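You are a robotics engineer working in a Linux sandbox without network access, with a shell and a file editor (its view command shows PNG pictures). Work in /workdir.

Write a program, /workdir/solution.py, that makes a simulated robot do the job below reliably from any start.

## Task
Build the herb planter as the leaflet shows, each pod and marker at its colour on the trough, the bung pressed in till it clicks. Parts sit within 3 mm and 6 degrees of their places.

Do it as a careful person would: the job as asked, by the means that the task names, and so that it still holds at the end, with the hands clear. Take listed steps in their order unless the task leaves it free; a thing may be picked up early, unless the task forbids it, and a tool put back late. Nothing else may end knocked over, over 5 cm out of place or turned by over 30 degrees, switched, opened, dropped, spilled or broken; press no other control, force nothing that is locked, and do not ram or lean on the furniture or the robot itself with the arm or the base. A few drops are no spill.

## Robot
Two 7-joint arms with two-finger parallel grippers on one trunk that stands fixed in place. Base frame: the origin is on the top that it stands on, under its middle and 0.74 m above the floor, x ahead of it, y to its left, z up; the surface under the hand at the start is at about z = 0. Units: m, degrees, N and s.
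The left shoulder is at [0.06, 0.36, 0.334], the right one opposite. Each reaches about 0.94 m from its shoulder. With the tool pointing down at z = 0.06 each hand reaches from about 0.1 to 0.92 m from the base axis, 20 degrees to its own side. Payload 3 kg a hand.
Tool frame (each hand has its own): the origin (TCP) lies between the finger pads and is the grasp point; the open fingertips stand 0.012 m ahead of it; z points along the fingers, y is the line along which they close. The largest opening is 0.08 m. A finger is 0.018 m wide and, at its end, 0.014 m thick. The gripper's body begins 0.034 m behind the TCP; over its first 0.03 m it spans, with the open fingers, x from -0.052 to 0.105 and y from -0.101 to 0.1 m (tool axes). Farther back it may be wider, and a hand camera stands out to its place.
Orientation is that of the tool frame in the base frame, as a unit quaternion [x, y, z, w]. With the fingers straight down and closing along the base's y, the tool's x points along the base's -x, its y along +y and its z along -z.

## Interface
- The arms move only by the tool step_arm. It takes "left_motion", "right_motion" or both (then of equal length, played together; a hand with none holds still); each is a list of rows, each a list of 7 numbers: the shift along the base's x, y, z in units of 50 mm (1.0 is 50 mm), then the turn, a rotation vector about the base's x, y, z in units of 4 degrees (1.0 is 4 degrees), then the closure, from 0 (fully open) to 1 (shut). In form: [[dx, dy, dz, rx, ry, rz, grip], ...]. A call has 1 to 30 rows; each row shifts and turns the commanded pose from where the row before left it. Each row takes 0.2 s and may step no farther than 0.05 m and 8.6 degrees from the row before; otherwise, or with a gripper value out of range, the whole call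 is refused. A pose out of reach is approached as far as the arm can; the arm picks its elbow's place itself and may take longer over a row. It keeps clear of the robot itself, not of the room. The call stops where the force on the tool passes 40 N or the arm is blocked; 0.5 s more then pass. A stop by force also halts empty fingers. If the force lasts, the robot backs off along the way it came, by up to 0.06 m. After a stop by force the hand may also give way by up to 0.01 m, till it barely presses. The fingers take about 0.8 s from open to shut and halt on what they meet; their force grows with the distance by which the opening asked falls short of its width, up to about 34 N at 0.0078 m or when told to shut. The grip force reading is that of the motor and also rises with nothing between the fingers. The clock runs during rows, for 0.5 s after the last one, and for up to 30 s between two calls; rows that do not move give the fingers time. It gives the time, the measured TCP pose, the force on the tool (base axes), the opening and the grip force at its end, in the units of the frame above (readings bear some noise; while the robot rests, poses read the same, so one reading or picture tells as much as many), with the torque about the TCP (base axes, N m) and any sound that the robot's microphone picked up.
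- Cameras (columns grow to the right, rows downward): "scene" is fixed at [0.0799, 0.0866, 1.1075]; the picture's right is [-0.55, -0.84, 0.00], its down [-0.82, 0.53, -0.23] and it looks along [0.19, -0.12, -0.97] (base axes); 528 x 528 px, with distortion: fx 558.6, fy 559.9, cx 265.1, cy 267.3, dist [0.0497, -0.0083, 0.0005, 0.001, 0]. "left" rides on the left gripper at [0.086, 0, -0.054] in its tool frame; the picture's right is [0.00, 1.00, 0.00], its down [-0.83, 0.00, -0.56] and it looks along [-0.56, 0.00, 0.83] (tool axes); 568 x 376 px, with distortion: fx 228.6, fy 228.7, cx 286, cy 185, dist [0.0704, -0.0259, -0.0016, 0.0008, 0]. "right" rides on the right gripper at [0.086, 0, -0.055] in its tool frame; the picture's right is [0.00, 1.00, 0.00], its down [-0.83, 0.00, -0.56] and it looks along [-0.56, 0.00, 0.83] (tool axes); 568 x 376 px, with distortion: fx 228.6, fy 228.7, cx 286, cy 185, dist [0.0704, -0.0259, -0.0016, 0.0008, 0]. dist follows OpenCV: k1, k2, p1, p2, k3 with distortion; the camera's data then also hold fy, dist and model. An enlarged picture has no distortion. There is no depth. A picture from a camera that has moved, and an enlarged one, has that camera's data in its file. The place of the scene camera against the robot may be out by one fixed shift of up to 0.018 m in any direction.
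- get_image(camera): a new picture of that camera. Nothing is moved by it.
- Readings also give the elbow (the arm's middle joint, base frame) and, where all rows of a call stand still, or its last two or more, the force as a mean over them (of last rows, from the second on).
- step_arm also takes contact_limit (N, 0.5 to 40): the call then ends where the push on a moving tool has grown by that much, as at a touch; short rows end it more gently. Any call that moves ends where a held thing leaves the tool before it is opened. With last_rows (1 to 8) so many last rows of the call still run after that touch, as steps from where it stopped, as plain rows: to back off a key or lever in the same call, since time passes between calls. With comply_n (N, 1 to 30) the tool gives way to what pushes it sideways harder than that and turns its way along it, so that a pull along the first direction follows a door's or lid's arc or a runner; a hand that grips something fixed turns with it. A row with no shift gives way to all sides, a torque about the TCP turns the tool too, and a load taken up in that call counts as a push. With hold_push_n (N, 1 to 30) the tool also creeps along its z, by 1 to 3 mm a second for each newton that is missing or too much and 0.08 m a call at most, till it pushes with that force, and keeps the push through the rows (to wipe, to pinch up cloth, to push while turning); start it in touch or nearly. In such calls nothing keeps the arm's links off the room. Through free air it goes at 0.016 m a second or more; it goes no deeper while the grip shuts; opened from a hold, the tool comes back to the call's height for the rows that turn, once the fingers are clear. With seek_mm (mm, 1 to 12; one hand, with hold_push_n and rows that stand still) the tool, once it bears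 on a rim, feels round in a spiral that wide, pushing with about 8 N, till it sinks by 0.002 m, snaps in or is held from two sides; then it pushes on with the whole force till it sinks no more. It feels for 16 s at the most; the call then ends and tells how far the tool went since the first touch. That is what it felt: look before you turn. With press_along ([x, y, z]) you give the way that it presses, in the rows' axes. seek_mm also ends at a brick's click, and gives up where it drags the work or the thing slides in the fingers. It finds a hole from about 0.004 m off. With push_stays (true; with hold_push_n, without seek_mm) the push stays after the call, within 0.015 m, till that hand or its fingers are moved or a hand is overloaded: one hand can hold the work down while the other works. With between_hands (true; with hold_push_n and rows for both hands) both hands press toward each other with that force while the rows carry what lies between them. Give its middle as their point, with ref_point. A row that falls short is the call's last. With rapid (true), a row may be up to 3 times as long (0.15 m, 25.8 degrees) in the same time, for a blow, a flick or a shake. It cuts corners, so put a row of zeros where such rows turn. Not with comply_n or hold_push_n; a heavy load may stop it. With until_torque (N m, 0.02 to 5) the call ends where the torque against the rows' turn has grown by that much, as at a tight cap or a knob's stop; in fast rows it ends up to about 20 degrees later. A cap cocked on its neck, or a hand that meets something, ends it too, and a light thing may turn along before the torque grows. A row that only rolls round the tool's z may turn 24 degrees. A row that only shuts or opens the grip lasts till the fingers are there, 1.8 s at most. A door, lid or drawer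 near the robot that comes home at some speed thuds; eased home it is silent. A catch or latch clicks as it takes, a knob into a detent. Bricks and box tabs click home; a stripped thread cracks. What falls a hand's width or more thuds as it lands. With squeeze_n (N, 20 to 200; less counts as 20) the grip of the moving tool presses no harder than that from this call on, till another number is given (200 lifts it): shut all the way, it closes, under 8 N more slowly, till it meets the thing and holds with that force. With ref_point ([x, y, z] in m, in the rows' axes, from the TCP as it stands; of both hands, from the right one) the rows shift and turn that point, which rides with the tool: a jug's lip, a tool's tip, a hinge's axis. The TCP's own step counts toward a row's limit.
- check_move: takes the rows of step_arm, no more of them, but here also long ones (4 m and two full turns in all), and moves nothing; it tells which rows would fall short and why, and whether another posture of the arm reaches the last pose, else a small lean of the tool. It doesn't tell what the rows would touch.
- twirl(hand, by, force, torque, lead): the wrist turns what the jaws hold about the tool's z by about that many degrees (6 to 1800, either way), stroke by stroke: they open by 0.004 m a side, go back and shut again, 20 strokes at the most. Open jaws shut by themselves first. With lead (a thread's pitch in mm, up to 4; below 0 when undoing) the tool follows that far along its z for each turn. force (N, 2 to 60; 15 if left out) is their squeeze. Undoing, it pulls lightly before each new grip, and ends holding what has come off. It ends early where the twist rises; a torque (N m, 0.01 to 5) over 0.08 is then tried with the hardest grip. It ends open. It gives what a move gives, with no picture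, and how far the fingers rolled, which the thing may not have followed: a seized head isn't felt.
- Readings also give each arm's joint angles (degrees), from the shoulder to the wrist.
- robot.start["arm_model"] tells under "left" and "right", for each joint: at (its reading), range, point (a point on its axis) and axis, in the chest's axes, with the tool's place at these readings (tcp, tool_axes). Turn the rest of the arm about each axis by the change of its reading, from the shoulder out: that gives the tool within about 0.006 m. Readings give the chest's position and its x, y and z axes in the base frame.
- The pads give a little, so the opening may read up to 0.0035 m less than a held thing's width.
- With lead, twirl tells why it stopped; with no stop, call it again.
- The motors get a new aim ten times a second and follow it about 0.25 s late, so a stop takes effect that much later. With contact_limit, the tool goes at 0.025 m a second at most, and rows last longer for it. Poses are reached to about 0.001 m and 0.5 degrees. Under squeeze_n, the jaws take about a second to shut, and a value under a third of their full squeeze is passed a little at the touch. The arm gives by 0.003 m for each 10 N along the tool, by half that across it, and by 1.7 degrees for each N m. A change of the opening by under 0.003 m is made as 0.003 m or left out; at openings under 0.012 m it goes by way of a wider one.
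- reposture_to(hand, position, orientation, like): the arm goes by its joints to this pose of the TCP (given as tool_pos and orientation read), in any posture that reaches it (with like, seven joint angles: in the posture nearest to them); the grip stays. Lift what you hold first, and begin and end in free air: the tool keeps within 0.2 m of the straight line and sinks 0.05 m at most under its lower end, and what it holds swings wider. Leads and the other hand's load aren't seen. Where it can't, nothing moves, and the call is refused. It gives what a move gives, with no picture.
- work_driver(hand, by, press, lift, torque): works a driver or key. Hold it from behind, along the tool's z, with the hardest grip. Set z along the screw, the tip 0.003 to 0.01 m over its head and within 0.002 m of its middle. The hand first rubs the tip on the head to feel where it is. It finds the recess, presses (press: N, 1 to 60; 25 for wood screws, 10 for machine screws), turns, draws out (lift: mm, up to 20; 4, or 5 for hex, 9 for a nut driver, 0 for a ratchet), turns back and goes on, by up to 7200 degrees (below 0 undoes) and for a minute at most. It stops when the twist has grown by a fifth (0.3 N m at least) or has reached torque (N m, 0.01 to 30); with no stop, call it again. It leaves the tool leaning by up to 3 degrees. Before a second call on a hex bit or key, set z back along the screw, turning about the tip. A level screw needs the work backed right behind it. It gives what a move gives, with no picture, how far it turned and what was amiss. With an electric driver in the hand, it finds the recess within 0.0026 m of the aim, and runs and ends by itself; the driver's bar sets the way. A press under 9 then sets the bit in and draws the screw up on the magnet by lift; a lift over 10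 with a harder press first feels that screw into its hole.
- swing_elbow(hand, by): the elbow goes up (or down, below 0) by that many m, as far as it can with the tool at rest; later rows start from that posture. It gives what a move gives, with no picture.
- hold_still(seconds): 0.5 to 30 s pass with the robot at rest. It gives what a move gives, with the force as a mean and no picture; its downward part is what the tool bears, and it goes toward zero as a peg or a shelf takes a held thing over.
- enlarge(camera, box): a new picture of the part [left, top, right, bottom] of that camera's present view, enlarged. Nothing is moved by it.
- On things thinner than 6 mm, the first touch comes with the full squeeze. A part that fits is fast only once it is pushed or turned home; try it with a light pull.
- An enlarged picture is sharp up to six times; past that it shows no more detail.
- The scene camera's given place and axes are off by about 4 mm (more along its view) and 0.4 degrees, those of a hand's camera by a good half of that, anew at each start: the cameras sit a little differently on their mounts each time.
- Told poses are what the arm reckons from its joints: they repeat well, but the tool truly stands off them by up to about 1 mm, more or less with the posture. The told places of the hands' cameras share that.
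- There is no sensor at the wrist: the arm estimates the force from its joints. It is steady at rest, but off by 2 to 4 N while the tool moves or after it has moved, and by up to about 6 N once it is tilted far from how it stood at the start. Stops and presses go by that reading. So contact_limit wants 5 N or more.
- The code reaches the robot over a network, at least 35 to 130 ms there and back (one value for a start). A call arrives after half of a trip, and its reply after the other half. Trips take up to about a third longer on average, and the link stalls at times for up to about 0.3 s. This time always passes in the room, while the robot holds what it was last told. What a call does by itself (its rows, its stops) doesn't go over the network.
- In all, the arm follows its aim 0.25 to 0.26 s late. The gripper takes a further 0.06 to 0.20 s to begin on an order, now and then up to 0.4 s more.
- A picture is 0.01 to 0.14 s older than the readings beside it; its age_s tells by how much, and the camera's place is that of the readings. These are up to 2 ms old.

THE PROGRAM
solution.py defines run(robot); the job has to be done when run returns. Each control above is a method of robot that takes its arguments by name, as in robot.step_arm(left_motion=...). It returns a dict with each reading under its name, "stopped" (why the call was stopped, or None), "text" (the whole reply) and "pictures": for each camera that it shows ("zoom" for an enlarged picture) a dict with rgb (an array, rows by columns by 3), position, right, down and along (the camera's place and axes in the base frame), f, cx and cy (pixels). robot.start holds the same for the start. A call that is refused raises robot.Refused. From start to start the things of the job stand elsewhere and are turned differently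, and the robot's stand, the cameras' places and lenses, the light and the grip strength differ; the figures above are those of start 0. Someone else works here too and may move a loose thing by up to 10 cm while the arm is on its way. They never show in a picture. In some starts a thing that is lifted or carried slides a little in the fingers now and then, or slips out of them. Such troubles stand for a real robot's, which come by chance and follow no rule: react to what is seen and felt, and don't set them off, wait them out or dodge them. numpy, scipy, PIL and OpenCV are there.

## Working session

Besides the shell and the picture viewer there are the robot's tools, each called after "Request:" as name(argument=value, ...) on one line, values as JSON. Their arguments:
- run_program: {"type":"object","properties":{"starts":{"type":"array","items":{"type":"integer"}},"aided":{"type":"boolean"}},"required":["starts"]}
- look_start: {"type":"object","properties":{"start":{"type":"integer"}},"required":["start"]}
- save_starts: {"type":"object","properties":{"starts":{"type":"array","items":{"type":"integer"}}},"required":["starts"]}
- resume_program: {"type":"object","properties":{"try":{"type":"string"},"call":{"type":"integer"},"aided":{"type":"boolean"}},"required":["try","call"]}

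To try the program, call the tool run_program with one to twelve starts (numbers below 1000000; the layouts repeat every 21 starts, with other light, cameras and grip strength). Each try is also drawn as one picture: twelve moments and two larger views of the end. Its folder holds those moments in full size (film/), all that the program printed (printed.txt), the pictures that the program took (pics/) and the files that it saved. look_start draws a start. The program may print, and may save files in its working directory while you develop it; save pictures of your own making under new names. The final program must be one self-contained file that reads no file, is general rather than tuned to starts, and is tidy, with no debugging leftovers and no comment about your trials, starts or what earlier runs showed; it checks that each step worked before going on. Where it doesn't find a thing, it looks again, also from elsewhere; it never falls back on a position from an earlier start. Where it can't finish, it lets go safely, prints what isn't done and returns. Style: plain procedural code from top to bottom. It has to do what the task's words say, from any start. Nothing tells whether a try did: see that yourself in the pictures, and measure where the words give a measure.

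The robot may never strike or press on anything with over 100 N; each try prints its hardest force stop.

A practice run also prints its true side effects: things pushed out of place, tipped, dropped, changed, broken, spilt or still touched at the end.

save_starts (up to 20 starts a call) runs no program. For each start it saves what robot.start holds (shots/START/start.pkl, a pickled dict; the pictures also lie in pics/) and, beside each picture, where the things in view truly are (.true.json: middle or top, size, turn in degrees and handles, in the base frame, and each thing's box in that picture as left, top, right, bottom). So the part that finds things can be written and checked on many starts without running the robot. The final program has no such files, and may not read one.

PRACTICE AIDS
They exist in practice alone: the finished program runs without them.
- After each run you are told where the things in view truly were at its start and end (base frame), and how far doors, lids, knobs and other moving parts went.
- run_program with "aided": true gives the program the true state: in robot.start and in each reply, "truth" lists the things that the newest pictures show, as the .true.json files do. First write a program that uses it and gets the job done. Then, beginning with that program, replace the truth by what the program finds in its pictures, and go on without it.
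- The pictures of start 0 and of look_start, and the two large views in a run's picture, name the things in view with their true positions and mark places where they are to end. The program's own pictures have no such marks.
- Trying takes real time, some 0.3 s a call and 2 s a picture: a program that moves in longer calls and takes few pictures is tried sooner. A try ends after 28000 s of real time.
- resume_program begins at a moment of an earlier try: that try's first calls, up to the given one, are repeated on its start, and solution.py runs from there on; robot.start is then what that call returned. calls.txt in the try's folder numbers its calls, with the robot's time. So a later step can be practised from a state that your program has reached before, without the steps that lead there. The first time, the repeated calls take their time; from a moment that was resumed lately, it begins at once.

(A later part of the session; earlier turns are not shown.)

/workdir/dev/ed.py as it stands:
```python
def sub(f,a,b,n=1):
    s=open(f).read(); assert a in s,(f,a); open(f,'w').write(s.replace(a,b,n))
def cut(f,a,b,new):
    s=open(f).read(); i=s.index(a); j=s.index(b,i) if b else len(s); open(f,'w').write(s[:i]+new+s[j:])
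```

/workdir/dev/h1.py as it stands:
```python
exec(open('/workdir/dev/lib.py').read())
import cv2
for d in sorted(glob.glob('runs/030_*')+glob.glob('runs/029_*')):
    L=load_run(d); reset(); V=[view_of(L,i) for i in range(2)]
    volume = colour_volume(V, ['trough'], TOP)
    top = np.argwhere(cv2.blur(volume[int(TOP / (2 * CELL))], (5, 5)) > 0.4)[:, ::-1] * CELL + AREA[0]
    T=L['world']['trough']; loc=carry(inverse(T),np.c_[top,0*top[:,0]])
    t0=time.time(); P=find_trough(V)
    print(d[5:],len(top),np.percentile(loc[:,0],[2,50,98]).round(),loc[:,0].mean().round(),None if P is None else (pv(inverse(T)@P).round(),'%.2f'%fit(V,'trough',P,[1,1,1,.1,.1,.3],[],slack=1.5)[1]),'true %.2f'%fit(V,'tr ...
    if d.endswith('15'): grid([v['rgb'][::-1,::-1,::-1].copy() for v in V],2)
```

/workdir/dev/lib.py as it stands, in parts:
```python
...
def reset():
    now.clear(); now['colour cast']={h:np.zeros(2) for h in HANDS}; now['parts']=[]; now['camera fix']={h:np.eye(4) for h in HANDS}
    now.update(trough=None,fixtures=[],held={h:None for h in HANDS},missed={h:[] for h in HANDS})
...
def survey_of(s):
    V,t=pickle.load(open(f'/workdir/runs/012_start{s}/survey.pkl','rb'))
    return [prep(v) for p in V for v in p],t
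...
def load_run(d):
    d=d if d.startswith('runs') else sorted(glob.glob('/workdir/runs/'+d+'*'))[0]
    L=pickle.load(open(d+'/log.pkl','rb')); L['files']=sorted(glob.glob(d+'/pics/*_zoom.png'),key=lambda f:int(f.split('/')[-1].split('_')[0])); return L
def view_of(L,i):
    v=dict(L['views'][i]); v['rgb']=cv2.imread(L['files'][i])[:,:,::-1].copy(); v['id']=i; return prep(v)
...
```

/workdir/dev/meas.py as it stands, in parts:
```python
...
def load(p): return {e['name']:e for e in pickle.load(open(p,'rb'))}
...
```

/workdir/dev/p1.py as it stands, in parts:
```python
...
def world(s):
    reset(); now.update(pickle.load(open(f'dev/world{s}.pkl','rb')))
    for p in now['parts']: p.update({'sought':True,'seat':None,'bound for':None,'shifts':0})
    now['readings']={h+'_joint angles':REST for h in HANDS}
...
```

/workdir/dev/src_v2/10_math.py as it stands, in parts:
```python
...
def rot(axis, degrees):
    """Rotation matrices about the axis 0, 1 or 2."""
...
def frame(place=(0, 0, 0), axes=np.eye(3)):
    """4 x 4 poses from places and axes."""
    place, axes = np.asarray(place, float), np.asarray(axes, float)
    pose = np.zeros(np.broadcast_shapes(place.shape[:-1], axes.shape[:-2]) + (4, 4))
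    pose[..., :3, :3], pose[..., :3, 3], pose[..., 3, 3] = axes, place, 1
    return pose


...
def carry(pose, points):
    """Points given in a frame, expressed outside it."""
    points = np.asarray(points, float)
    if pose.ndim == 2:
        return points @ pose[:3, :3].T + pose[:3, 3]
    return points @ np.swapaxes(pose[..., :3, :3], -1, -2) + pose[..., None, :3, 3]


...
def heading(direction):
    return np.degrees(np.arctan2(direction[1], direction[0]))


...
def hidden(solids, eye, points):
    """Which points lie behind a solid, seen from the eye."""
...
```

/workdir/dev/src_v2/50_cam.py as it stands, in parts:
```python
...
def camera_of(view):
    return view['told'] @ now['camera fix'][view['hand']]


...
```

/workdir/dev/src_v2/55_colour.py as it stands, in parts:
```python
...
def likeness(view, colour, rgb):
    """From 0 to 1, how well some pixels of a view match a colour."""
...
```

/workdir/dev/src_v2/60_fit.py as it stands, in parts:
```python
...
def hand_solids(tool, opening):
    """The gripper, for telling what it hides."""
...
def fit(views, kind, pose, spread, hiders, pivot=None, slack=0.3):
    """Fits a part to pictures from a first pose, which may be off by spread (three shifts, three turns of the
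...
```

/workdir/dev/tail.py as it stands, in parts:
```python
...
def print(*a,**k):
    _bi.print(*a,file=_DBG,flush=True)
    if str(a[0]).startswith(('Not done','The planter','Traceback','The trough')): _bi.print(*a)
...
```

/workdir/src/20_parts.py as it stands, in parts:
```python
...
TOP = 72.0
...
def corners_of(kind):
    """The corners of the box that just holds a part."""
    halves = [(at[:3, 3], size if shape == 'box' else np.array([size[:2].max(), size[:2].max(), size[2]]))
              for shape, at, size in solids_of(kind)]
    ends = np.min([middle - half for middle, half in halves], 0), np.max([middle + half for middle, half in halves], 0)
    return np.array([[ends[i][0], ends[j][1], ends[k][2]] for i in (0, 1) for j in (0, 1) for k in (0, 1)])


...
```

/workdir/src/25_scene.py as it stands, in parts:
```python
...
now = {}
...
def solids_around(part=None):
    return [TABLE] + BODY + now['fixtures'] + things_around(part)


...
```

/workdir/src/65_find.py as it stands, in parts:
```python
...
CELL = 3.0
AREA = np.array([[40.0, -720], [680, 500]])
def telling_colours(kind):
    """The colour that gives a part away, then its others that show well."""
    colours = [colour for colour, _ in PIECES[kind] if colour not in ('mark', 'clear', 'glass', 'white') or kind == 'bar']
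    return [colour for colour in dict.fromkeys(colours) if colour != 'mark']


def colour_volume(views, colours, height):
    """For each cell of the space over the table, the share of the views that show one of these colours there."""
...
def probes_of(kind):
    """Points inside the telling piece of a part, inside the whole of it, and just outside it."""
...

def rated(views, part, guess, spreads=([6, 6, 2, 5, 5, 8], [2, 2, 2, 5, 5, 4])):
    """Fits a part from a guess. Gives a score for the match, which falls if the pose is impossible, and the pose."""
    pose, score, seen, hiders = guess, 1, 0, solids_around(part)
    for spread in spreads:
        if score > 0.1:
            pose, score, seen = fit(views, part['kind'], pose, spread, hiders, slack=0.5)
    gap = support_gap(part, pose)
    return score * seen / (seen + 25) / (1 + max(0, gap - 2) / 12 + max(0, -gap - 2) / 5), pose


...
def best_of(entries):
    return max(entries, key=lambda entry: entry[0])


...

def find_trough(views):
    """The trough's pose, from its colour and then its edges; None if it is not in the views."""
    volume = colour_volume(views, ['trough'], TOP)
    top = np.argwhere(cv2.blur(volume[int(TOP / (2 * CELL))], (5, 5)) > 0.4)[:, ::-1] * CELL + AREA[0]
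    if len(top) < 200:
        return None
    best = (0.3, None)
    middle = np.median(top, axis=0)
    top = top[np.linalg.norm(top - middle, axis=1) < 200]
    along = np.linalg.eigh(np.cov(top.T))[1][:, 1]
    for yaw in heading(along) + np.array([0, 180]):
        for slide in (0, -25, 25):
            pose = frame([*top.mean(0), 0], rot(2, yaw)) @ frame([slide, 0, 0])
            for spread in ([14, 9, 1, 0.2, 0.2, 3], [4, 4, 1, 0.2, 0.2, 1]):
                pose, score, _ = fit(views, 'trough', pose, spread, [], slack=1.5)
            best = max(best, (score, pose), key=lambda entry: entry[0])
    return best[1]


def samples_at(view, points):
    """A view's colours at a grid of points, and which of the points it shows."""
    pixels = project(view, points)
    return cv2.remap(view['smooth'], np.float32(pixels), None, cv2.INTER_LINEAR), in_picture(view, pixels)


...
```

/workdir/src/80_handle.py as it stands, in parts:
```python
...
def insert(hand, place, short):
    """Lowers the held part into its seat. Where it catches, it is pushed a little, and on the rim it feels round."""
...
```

View /workdir/dev/v.png

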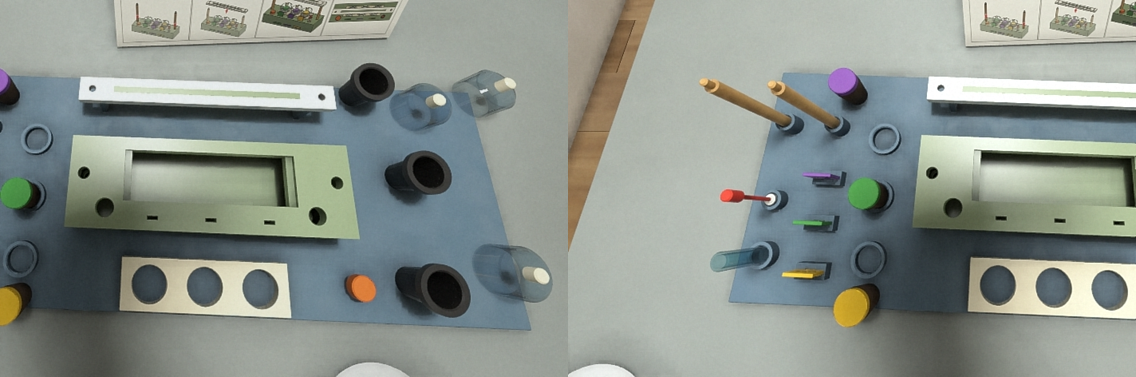

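```bash
cd /workdir && export OMP_NUM_THREADS=1 OPENBLAS_NUM_THREADS=1 && python3 - <<'P'
import sys; sys.path.insert(0,'dev')
from ed import *
cut('src/65_find.py',"    best = (0.3, None)\n","def samples_at",'''    top = top[np.linalg.norm(top - np.median(top, axis=0), axis=1) < 260]
    axes = np.linalg.eigh(np.cov(top.T))[1]
    middle = axes @ np.percentile(top @ axes, [3, 97], axis=0).mean(0)
    best = (0.45, None)
    for yaw in heading(axes[:, 1]) + np.array([0, 180]):
        for slide in (0, -25, 25, -50, 50):
            pose = frame([*middle, 0], rot(2, yaw)) @ frame([slide, 0, 0])
            for spread in ([14, 9, 1, 0.2, 0.2, 3], [4, 4, 1, 0.2, 0.2, 1]):
                pose, score, _ = fit(views, 'trough', pose, spread, [], slack=1.5)
            best = best_of([best, (score, pose)])
    return best[1]


''')
sub('src/65_find.py',"def rated(",'''def colour_share(views, part, pose):
    """How much of what some views should show of a part in this pose has its colours."""
    points, hiders, shares = carry(pose, np.vstack(probes_of(part['kind'])[:2])), solids_around(part), []
    for view in views:
        colours, shown = samples_at(view, points[None])
        shown[0] &= ~hidden(hiders + hand_solids(view['tool'], view['opening']), camera_of(view)[:3, 3], points)
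        shares.extend(np.max([likeness(view, colour, colours) for colour in telling_colours(part['kind'])], 0)[shown])
    return np.mean(shares) if shares else 0


def rated(''')
P
python3 dev/h1.py | awk '{print $1, $(NF-9),$(NF-8),$(NF-7),$(NF-3)}' | tr '\n' ';'; cat > dev/h2.py <<'P'
exec(open('/workdir/dev/lib.py').read())
import re,collections
S=collections.defaultdict(list)
for d in sorted(glob.glob('runs/030_*')+glob.glob('runs/029_*')):
    if d.endswith('15'): continue
    L=load_run(d); reset(); now.update(L['world']); V=[view_of(L,i) for i in range(16)]
    for p in now['parts']:
        if p['pose'] is not None: S[p['kind']].append((round(float(colour_share(V,p,p['pose'])),2),round(float(p['score']),2)))
for k,v in S.items(): print(k,'share',sorted(v)[:4],'med %.2f'%np.median([a for a,b in v]),'scores',sorted(b for a,b in v)[:4])
for d,ids,kind,pose in (('030_start2',range(128,132),'tube',frame([329.6,-254.3,17.3])),('030_start7',range(41,45),'basket',frame([371,-75.3,136.7],rot(0,180))),('030_start15',range(109,113),'dome',frame([35,-233,33.8],rot(2,11)@rot(0,97.6)))):
    L=load_run(d); reset(); now.update(L['world']); p=[p for p in now['parts'] if p['kind']==kind][0]
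    print(d,kind,colour_share([view_of(L,i) for i in ids],p,pose))
P
python3 dev/h2.py
```

```text
029_start11 029_start11 3348 [-159. None;029_start12 029_start12 3874 [-161. None;029_start3 029_start3 3774 [-157. None;029_start4 029_start4 3833 [-157. None;029_start6 (array([ 1., -1., '0.65');029_start8 029_start8 2958 [-159. None;030_start10 030_start10 3307 [-161. None;030_start13 030_start13 3614 [-160. None;030_start15 030_start15 2706 [-152. None;030_start16 030_start16 3122 [-159. None;030_start18 1.0 (array([-2., 2., '0.74');030_start19 030_start19 3582 [-159. None;030_start2 030_start2 3825 [-159. None;030_start20 030_start20 3736 [-161. None;030_start7 030_start7 2810 [-158. None;plate share [(0.9, 0.62), (0.93, 0.66), (0.95, 0.66), (0.95, 0.66)] med 0.96 scores [0.62, 0.65, 0.66, 0.66]
basket share [(0.81, 0.37), (0.82, 0.36), (0.83, 0.36), (0.86, 0.36)] med 0.91 scores [0.36, 0.36, 0.36, 0.37]
green pod share [(0.94, 0.51), (0.94, 0.52), (0.95, 0.47), (0.95, 0.51)] med 0.95 scores [0.47, 0.47, 0.51, 0.51]
purple pod share [(0.94, 0.54), (0.95, 0.47), (0.95, 0.5), (0.95, 0.53)] med 0.96 scores [0.47, 0.49, 0.5, 0.5]
yellow pod share [(0.73, 0.59), (0.95, 0.61), (0.95, 0.67), (0.95, 0.7)] med 0.97 scores [0.59, 0.61, 0.61, 0.62]
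dome share [(0.0, 0.3), (0.69, 0.42), (0.74, 0.52), (0.82, 0.62)] med 0.98 scores [0.3, 0.42, 0.42, 0.45]
green marker share [(0.67, 0.65), (0.7, 0.79), (0.71, 0.59), (0.71, 0.68)] med 0.73 scores [0.59, 0.65, 0.65, 0.66]
purple marker share [(0.81, 0.69), (0.83, 0.61), (0.85, 0.64), (0.87, 0.64)] med 0.89 scores [0.61, 0.64, 0.64, 0.67]
yellow marker share [(0.8, 0.62), (0.82, 0.6), (0.83, 0.57), (0.84, 0.73)] med 0.89 scores [0.55, 0.57, 0.6, 0.62]
bung share [(0.87, 0.52), (0.94, 0.57), (0.96, 0.56), (0.96, 0.58)] med 0.98 scores [0.52, 0.55, 0.56, 0.56]
tube share [(0.9, 0.56), (0.95, 0.41), (0.95, 0.46), (0.97, 0.41)] med 0.97 scores [0.41, 0.41, 0.42, 0.43]
float share [(0.98, 0.57), (0.99, 0.61), (0.99, 0.64), (0.99, 0.68)] med 1.00 scores [0.57, 0.61, 0.64, 0.66]
post share [(0.87, 0.55), (0.93, 0.75), (0.93, 0.75), (0.93, 0.84)] med 0.97 scores [0.55, 0.67, 0.7, 0.71]
bar share [(0.74, 0.71), (0.74, 0.74), (0.75, 0.83), (0.75, 0.84)] med 0.79 scores [0.71, 0.71, 0.74, 0.75]
030_start2 tube 2.7758925e-14
030_start7 basket 0.94918454
030_start15 dome 1.0
```

```bash
cd /workdir && export OMP_NUM_THREADS=1 OPENBLAS_NUM_THREADS=1 && python3 - <<'P'
import sys; sys.path.insert(0,'dev')
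from ed import *
cut('src/65_find.py',"def find_trough","def samples_at",'''def find_trough(views):
    """The trough's pose, from its colour and then its edges; None if it is not in the views."""
    top = colour_volume(views, ['trough'], TOP)[int(TOP / (2 * CELL))]
    cells = CELL * np.stack(np.broadcast_arrays(*np.meshgrid(np.arange(-60, 61), np.arange(-60, 61)), 0), -1)
    matches = []
    for yaw in range(0, 180, 3):
        inside = (np.abs(cells @ rot(2, yaw)) <= corners_of('trough')[-1]).all(-1)
        _, match, _, cell = cv2.minMaxLoc(cv2.filter2D(top, -1, np.float32(inside), borderType=cv2.BORDER_CONSTANT))
        matches.append((match, frame([*(AREA[0] + CELL * np.array(cell)), 0], rot(2, yaw))))
    best = (0.45, None)
    for half_turn in (0, 180):
        for slide in (0, -25, 25, -50, 50):
            pose = best_of(matches)[1] @ frame([slide, 0, 0], rot(2, half_turn))
            for spread in ([14, 9, 1, 0.2, 0.2, 3], [4, 4, 1, 0.2, 0.2, 1]):
                pose, score, _ = fit(views, 'trough', pose, spread, [], slack=1.5)
            best = best_of([best, (score, pose)])
    return best[1]


''')
P
cat > dev/h1.py <<'P'
exec(open('/workdir/dev/lib.py').read())
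out=[]
for d in sorted(glob.glob('runs/030_*')+glob.glob('runs/029_*')+glob.glob('runs/012_*')):
    reset()
    if '012_' in d: s=int(d.split('start')[1]); V=survey_of(s)[0][:2]; T=pickle.load(open(f'dev/world{s}.pkl','rb'))['trough']
    else: L=load_run(d); V=[view_of(L,i) for i in range(2)]; T=L['world']['trough']
    t0=time.time(); P=find_trough(V)
    out.append('%s %s'%(d[5:].replace('start',''),None if P is None else '%d %.2f'%(np.linalg.norm((T-P)[:3,3]),fit(V,'trough',P,[1,1,1,.1,.1,.3],[],slack=1.5)[1])))
print(' | '.join(out),time.time()-t0)
P
python3 dev/h1.py
```

```text
012_0 1 0.66 | 012_1 2 0.66 | 012_11 4 0.68 | 012_12 2 0.76 | 012_14 1 0.67 | 012_17 2 0.65 | 012_3 2 0.72 | 012_4 1 0.73 | 012_5 3 0.65 | 012_6 2 0.65 | 012_8 0 0.59 | 012_9 2 0.71 | 029_11 3 0.68 | 029_12 2 0.76 | 029_3 1 0.72 | 029_4 1 0.73 | 029_6 2 0.65 | 029_8 1 0.60 | 030_10 6 0.64 | 030_13 1 0.63 | 030_15 4 0.61 | 030_16 0 0.62 | 030_18 2 0.74 | 030_19 4 0.72 | 030_2 1 0.70 | 030_20 0 0.63 | 030_7 2 0.57 1.5368669033050537
```

```bash
cd /workdir && wc -l src/*.py && cat src/00_head.py src/10_math.py src/20_parts.py src/25_scene.py
```

```text
     7 src/00_head.py
   154 src/10_math.py
   125 src/20_parts.py
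    77 src/25_scene.py
    81 src/30_kin.py
   133 src/32_clear.py
   150 src/40_move.py
    75 src/50_cam.py
    71 src/55_colour.py
   196 src/60_fit.py
   233 src/65_find.py
   267 src/70_plan.py
    85 src/75_survey.py
   316 src/80_handle.py
   101 src/90_run.py
  2071 total
"""Builds the herb planter with two arms. Lengths are in mm and angles in degrees throughout."""
from functools import lru_cache
from itertools import islice

import cv2
import numpy as np
from scipy.spatial.transform import Rotation
# ---------------------------------------------------------------- small geometry

UP = np.array([0.0, 0.0, 1.0])
DOWN = np.diag([-1.0, 1.0, -1.0])


def unit(v):
    v = np.asarray(v, float)
    return v / np.maximum(np.linalg.norm(v, axis=-1, keepdims=True), 1e-12)


def rot(axis, degrees):
    """Rotation matrices about the axis 0, 1 or 2."""
    a = np.radians(np.asarray(degrees, float))
    m = np.zeros(a.shape + (3, 3))
    i, j = (axis + 1) % 3, (axis + 2) % 3
    m[..., axis, axis] = 1
    m[..., i, i] = m[..., j, j] = np.cos(a)
    m[..., j, i] = np.sin(a)
    m[..., i, j] = -np.sin(a)
    return m


def turn(vector):
    return Rotation.from_rotvec(vector, degrees=True).as_matrix()


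def turn_between(start, end):
    return Rotation.from_matrix(end[:3, :3] @ start[:3, :3].T).as_rotvec(degrees=True)


def frame(place=(0, 0, 0), axes=np.eye(3)):
    """4 x 4 poses from places and axes."""
    place, axes = np.asarray(place, float), np.asarray(axes, float)
    pose = np.zeros(np.broadcast_shapes(place.shape[:-1], axes.shape[:-2]) + (4, 4))
    pose[..., :3, :3], pose[..., :3, 3], pose[..., 3, 3] = axes, place, 1
    return pose


def inverse(pose):
    back = np.swapaxes(pose[..., :3, :3], -1, -2)
    return frame(-(back @ pose[..., :3, 3:])[..., 0], back)


def trued(pose):
    """The same pose without the rounding errors that pile up in its axes."""
    return frame(pose[:3, 3], Rotation.from_matrix(pose[:3, :3]).as_matrix())


def carry(pose, points):
    """Points given in a frame, expressed outside it."""
    points = np.asarray(points, float)
    if pose.ndim == 2:
        return points @ pose[:3, :3].T + pose[:3, 3]
    return points @ np.swapaxes(pose[..., :3, :3], -1, -2) + pose[..., None, :3, 3]


def shifted(pose, by):
    pose = pose.copy()
    pose[..., :3, 3] += by
    return pose


def tip_onto(start, end):
    """The least rotation that takes one direction to another."""
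    start, end = unit(start), unit(end)
    axis = np.cross(start, end)
    if np.linalg.norm(axis) < 1e-9:
        axis = np.cross(start, [0.8, 0.6, 0.01])
    return turn(unit(axis) * angle(start, end))


def angle(a, b):
    return np.degrees(np.arccos(np.clip((unit(a) * unit(b)).sum(-1), -1, 1)))


def heading(direction):
    return np.degrees(np.arctan2(direction[1], direction[0]))


def wrapped(degrees):
    return (degrees + 180) % 360 - 180


def box(low, high):
    low, high = np.array(low, float), np.array(high, float)
    return 'box', frame((low + high) / 2), (high - low) / 2


def drum(radius, bottom, top, x=0, y=0, top_radius=None):
    return 'drum', frame([x, y, (bottom + top) / 2]), np.array([radius, top_radius or radius, (top - bottom) / 2])


def placed(pose, solids):
    return [(shape, pose @ at, size) for shape, at, size in solids]


def distance(solids, points, cap=1000.0):
    """Signed distance from points to the nearest of some boxes and drums, up to a cap."""
    flat = points.reshape(-1, 3).astype(np.float32)
    best = np.full(len(flat), cap, np.float32)
    columns = np.ascontiguousarray(flat.T)
    low, high = columns.min(1), columns.max(1)
    for shape, at, size in solids:
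        reach = np.abs(at[:3, :3]) @ (size if shape == 'box' else [size[:2].max(), size[:2].max(), size[2]]) + cap
        if (at[:3, 3] - reach > high).any() or (at[:3, 3] + reach < low).any():
            continue
        near = np.abs(columns[0] - np.float32(at[0, 3])) < reach[0]
        near &= np.abs(columns[1] - np.float32(at[1, 3])) < reach[1]
        near &= np.abs(columns[2] - np.float32(at[2, 3])) < reach[2]
        index = np.flatnonzero(near)
        x, y, z = at[:3, :3].T @ (columns[:, index] - at[:3, 3:])
        if shape == 'drum':
            over = np.array([np.hypot(x, y) - np.interp(z, [-size[2], size[2]], size[:2]), np.abs(z) - size[2]])
        else:
            over = np.abs([x, y, z]) - size[:, None]
        gap = np.sqrt((np.maximum(over, 0) ** 2).sum(0)) + np.minimum(over.max(0), 0)
        best[index] = np.minimum(best[index], gap)
    return best.reshape(points.shape[:-1])


def ray_entry(solid, eye, directions):
    """How far rays go before they enter a solid; infinite where they miss it."""
    shape, at, size = solid
    start, way = (eye - at[:3, 3]) @ at[:3, :3], directions @ at[:3, :3] + 1e-12
    one, two = (-size - start) / way, (size - start) / way
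    near, far = np.minimum(one, two), np.maximum(one, two)
    if shape == 'box':
        depth = near.max(1)
        return np.where((depth <= far.min(1)) & (depth > 0), depth, np.inf)
    slope = (size[1] - size[0]) / (2 * size[2])
    radius, growth = size[:2].mean() + slope * start[2], slope * way[:, 2]
    a, b = (way[:, :2] ** 2).sum(1) - growth ** 2, way[:, :2] @ start[:2] - radius * growth
    c = start[:2] @ start[:2] - radius ** 2
    near, far, square = near[:, 2], far[:, 2], b * b - a * c
    side = (-b - np.sqrt(np.abs(square))) / (a + 1e-15)
    depth = np.where(a * near ** 2 + 2 * b * near + c <= 0, near,
                     np.where((square > 0) & (side >= near) & (side <= far), side, np.inf))
    return np.where(depth > 0, depth, np.inf)


def hidden(solids, eye, points):
    """Which points lie behind a solid, seen from the eye."""
    ranges = np.linalg.norm(points - eye, axis=1)
    directions = (points - eye) / ranges[:, None]
    covered = np.zeros(len(points), bool)
    if len(solids) and len(points):
        centres = np.array([at[:3, 3] for _, at, _ in solids]) - eye
        along = np.clip(centres @ directions.T, 0, ranges)
        misses = (centres ** 2).sum(1)[:, None] - along * (2 * centres @ directions.T - along)
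        for solid, miss in zip(solids, misses.min(1)):
            if miss < solid[2] @ solid[2]:
                covered |= ray_entry(solid, eye, directions) < ranges - 1
    return covered
# ---------------------------------------------------------------- the kit

HERBS = ('green', 'purple', 'yellow')
TOP = 72.0
MAT_TOP = 10.0
PITCH = 66.0
POST_PLACES = [(148, 8), (-148, 8)]


def slab(length, width, bottom, top, x=0, y=0):
    return box([x - length / 2, y - width / 2, bottom], [x + length / 2, y + width / 2, top])


def hole(radius, height, x=0, y=0):
    return 'mark', drum(radius, height - 0.02, height + 0.02, x, y)


# Each kind of part as coloured pieces, standing upright on its own origin. A mark is drawn on a face.
PIECES = {
    'trough': [('trough', slab(330, 105, TOP - 0.1, TOP)), ('mark', slab(200.7, 58.7, TOP, TOP + 0.02, 0, 8)),
               hole(7.18, TOP, -148, 8), hole(7.18, TOP, 148, 8), hole(10.9, TOP, -121, -30), hole(10.07, TOP, 121, -30)]
    + [('mark', slab(12.5, 4.5, TOP, TOP + 0.02, k * PITCH, -39)) for k in (-1, 0, 1)],
    'plate': [('cream', slab(199.8, 57.6, 0, 15))] + [hole(21.4, z, k * PITCH) for k in (-1, 0, 1) for z in (0, 15)],
    'basket': [('black', drum(25.9, 47, 55)), ('black', drum(16.95, 0, 47, top_radius=21)),
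               hole(19.45, 55)],
    'dome': [('cream', drum(8, 39, 51.6)), ('cream', drum(8, 51.6, 53, top_radius=6.5)), ('clear', drum(29.5, 0, 34)),
             ('clear', drum(29.5, 34, 39, top_radius=24))],
    'bung': [('orange', drum(13.75, 8, 19.6)), ('orange', drum(13.75, 19.6, 20.6, top_radius=12.75)),
             ('orange', drum(10.6, 1.5, 8)), ('orange', drum(9.1, 0, 1.5, top_radius=10.6))],
    'tube': [('teal', drum(7.2, 0, 84)), ('glass', drum(9.8, 0.3, 83.7))],
    'float': [('red', drum(6.25, 78, 100)), ('red', drum(2.5, 22, 78)), ('white', drum(6.5, 0, 22))],
    'post': [('wood', drum(7, 2, 158)), ('wood', drum(5.5, 0, 2, top_radius=7)), ('wood', drum(4, 158, 168.5)),
             ('wood', drum(4, 168.5, 170, top_radius=2.7))],
    'bar': [('white', slab(330, 32, 0, 13)), ('mark', slab(240, 8, 13.4, 13.42))]
    + [hole(4.57, z, x) for x in (-148, 148) for z in (0, 13)],
    'leaflet': [('cream', slab(420, 0.2, 5, 315))],
}
for herb in HERBS:
    PIECES[herb + ' pod'] = [(herb, drum(17.4, 54, 62)), (herb, drum(17.4, 62, 63, top_radius=16.3)),
                             ('brown', drum(17.38, 43, 54)), ('brown', drum(13.6, 1, 43, top_radius=17.38)),
                             ('brown', drum(12.5, 0, 1, top_radius=13.6))]
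    PIECES[herb + ' marker'] = [(herb, slab(33.8, 3.5, 16.25, 45.8)), (herb, slab(12, 3.5, 0.2, 16.25))]


def solids_of(kind):
    return [solid for colour, solid in PIECES[kind] if colour != 'mark']


@lru_cache(None)
def corners_of(kind):
    """The corners of the box that just holds a part."""
    halves = [(at[:3, 3], size if shape == 'box' else np.array([size[:2].max(), size[:2].max(), size[2]]))
              for shape, at, size in solids_of(kind)]
    ends = np.min([middle - half for middle, half in halves], 0), np.max([middle + half for middle, half in halves], 0)
    return np.array([[ends[i][0], ends[j][1], ends[k][2]] for i in (0, 1) for j in (0, 1) for k in (0, 1)])


def middle_of(kind):
    return corners_of(kind).mean(0)


def span_of(kind):
    return np.ptp(corners_of(kind), axis=0).max()


# The mat, the stands of the lamp bar, the holders and what stands in them, in the frame of the trough as it is found.
GROUND = [box([-400, -141, -5], [385, 158, MAT_TOP])] + [slab(14, 24, 10, 48, u, 117.3) for u in (-125, 125)]
HOLDERS = ([drum(13, 10, 28, -290, 72), drum(13, 10, 28, -355, 72), drum(12, 10, 28, -355, -28), drum(15, 10, 28, -355, -93)]
           + [slab(42, 14, 10, 27, -290, v) for v in (2, -53, -108)] + [drum(22, 10, 19, -225, v) for v in (-92.5, -17.5, 57.5)])
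HOLDER_PLACES = {'post': [(-290, 72, 10), (-355, 72, 10)], 'float': [(-355, -28, 10)], 'tube': [(-355, -93, 10)],
                 'marker': [(-290, v, 11) for v in (2, -53, -108)], 'bar': [(0, 117.3, 49)]}
TROUGH_WALLS = [box([-165, -52.5, 0], [165, -21.4, TOP]), box([-165, 37.4, 0], [165, 52.5, TOP]), slab(330, 105, 0, 18),
                box([-165, -52.5, 0], [-100.4, 52.5, TOP]), box([100.4, -52.5, 0], [165, 52.5, TOP])]

# Where each kind belongs on the trough (the height of its bottom) and the height of the rim that it has to pass.
SEAT_HEIGHTS = {'plate': (66, TOP), 'basket': (35, 81), 'pod': (39, 90), 'dome': (81, 102), 'marker': (56, TOP),
                'bung': (64, TOP), 'tube': (18, TOP), 'float': (18, 102), 'post': (18, TOP), 'bar': (176, 188)}

# The tilts at which each kind can come to rest.
RESTS = {'trough': [0], 'plate': [0, 90], 'basket': [0, 80, 180], 'dome': [0, 90, 139], 'bung': [0, 66, 180], 'pod': [0, 84, 180],
         'tube': [0, 90], 'float': [0, 90], 'post': [0, 90], 'bar': [0, 90, 180], 'marker': [0, 90]}


def family(kind):
    return kind.split()[-1]


def depth_of(kind):
    """How far a part goes down from the rim to its seat."""
    bottom, rim = SEAT_HEIGHTS[family(kind)]
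    return rim - bottom


def is_round(kind):
    return solids_of(kind)[0][0] == 'drum'


@lru_cache(None)
def surface_of(kind, spacing=5.0):
    """Points all over a part's surface."""
    clouds = []
    for shape, at, size in solids_of(kind):
        steps = [np.linspace(-1, 1, int(2 * half / spacing) + 2) for half in size]
        if shape == 'box':
            cloud = np.stack(np.meshgrid(*steps), -1).reshape(-1, 3)
            cloud = cloud[np.abs(cloud).max(1) == 1] * size
        else:
            around = np.linspace(0, 2 * np.pi, 4 * int(1.5 * size[0] / spacing + 2), endpoint=False)
            rings = [(np.interp(z, [-1, 1], size[:2]), z * size[2]) for z in steps[2]]
            rings += [(share * size[k], z * size[2]) for k, z in enumerate((-1, 1)) for share in (0.3, 0.65)]
            cloud = np.array([(r * np.cos(a), r * np.sin(a), z) for r, z in rings for a in around])
        clouds.append(carry(at, cloud))
    return np.vstack(clouds)


def tilt_of(pose):
    return angle(pose[..., :3, 2], UP)


def resting(kind, tilt, yaw, spot):
    """A part's pose with its middle over a spot and its lowest point at the spot's height."""
    axes = rot(2, yaw) @ rot(0, tilt)
    place = np.array(spot, float) - axes @ middle_of(kind)
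    place[2] = spot[2] - (surface_of(kind) @ axes[2]).min()
    return frame(place, axes)
# ---------------------------------------------------------------- what stands where

# What is known at the moment: the robot's last readings, the hands' state and the things' poses.
now = {}

# The robot's own fixed parts, the table, and the space below, beyond and above that travelling arms stay out of.
BODY = ([box([-160, -35, 90], [82, 35, 150]), drum(52, 0, 100), box([-400, -35, 100], [30, 35, 450]),
         box([-400, -50, 450], [-40, 50, 1100])]
        + [solid for y in (-360, 360) for solid in (drum(78, 0, 145, 60, y), box([-100, y - 92, 0], [76, y + 92, 14]))])
TABLE = box([-400, -1200, -100], [1000, 1200, 0])
FENCE = [box([100, -700, 0], [700, 500, 76]), box([790, -1200, 0], [1300, 1200, 1500]), box([-400, -1200, 920], [1300, 1200, 1500])]

# Room left for the kit and the leaflet until they have been seen.
UNSEEN = [box([140, -600, 0], [520, 400, 110]), box([320, 80, 0], [460, 400, 185]), box([520, -450, 0], [800, 300, 200]),
          box([570, -450, 0], [800, 300, 320])]


class Setback(Exception):
    """Something did not go as planned, and the step has to be tried afresh."""


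def things_around(part=None):
    """The trough and the parts whose places are known, but for one, as solids."""
    solids = [] if now['trough'] is None else placed(now['trough'], TROUGH_WALLS)
    for other in now['parts']:
        if other is not part and other['pose'] is not None:
            solids += placed(other['pose'], solids_of(other['kind']))
    return solids


def solids_around(part=None):
    return [TABLE] + BODY + now['fixtures'] + things_around(part)


def support_gap(part, pose):
    """How far a part in this pose floats over what could bear it; negative where it sinks in. In the opening that
    it was bound for, it can be at any height."""
    if part['bound for']:
        x, y, z = (pose - seat_pose(part['bound for']))[:3, 3]
        if np.hypot(x, y) < 10 and -4 < z < depth_of(part['kind']) and tilt_of(pose) < 30:
            return 0
    bearers = [TABLE] + placed(now['mat'], GROUND) + things_around(part)
    return distance(bearers, carry(pose, surface_of(part['kind'])), 30).min()


def settled(part):
    """The pose in which a part that has been let go comes to rest."""
    kind, pose = part['kind'], part['pose']
    tilt = min(RESTS[family(kind)], key=lambda rest: abs(rest - tilt_of(pose)))
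    axes = tip_onto(pose[:3, 2], rot(2, heading(pose[:3, 2])) @ rot(1, tilt) @ UP) @ pose[:3, :3]
    rest = frame(carry(pose, middle_of(kind)) - axes @ middle_of(kind), axes)
    return shifted(rest, -UP * support_gap(part, rest))


def seat_pose(step):
    return now['trough'] @ frame([*step['place'], SEAT_HEIGHTS[family(step['kind'])][0]])


def sits_at(step, pose):
    """Whether a part in this pose has both of its ends at a step's seat, as nearly as the cameras can tell."""
    kind, on_seat = step['kind'], inverse(seat_pose(step)) @ pose
    ends = np.outer([0, 1], [0, 0, corners_of(kind)[-1, 2]]) if is_round(kind) else corners_of(kind)
    misses = [np.linalg.norm(carry(on_seat, ends @ rot(2, half_turn)) - ends, axis=1) for half_turn in (0, 180)]
    return tilt_of(on_seat) < 5 and any(miss.mean() < 3.5 and miss.max() < 6 for miss in misses)


def load_balls(kind, in_hand):
    points = carry(in_hand, surface_of(kind, 11.0))
    return np.hstack([points, np.full((len(points), 1), 2.0)])


def set_trough(pose):
    """Notes the trough's pose; the parts that sit on it go along."""
    for part in now['parts']:
        if part['seat'] is not None:
            part['pose'] = pose @ inverse(now['trough']) @ part['pose']
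    now['trough'] = pose
```

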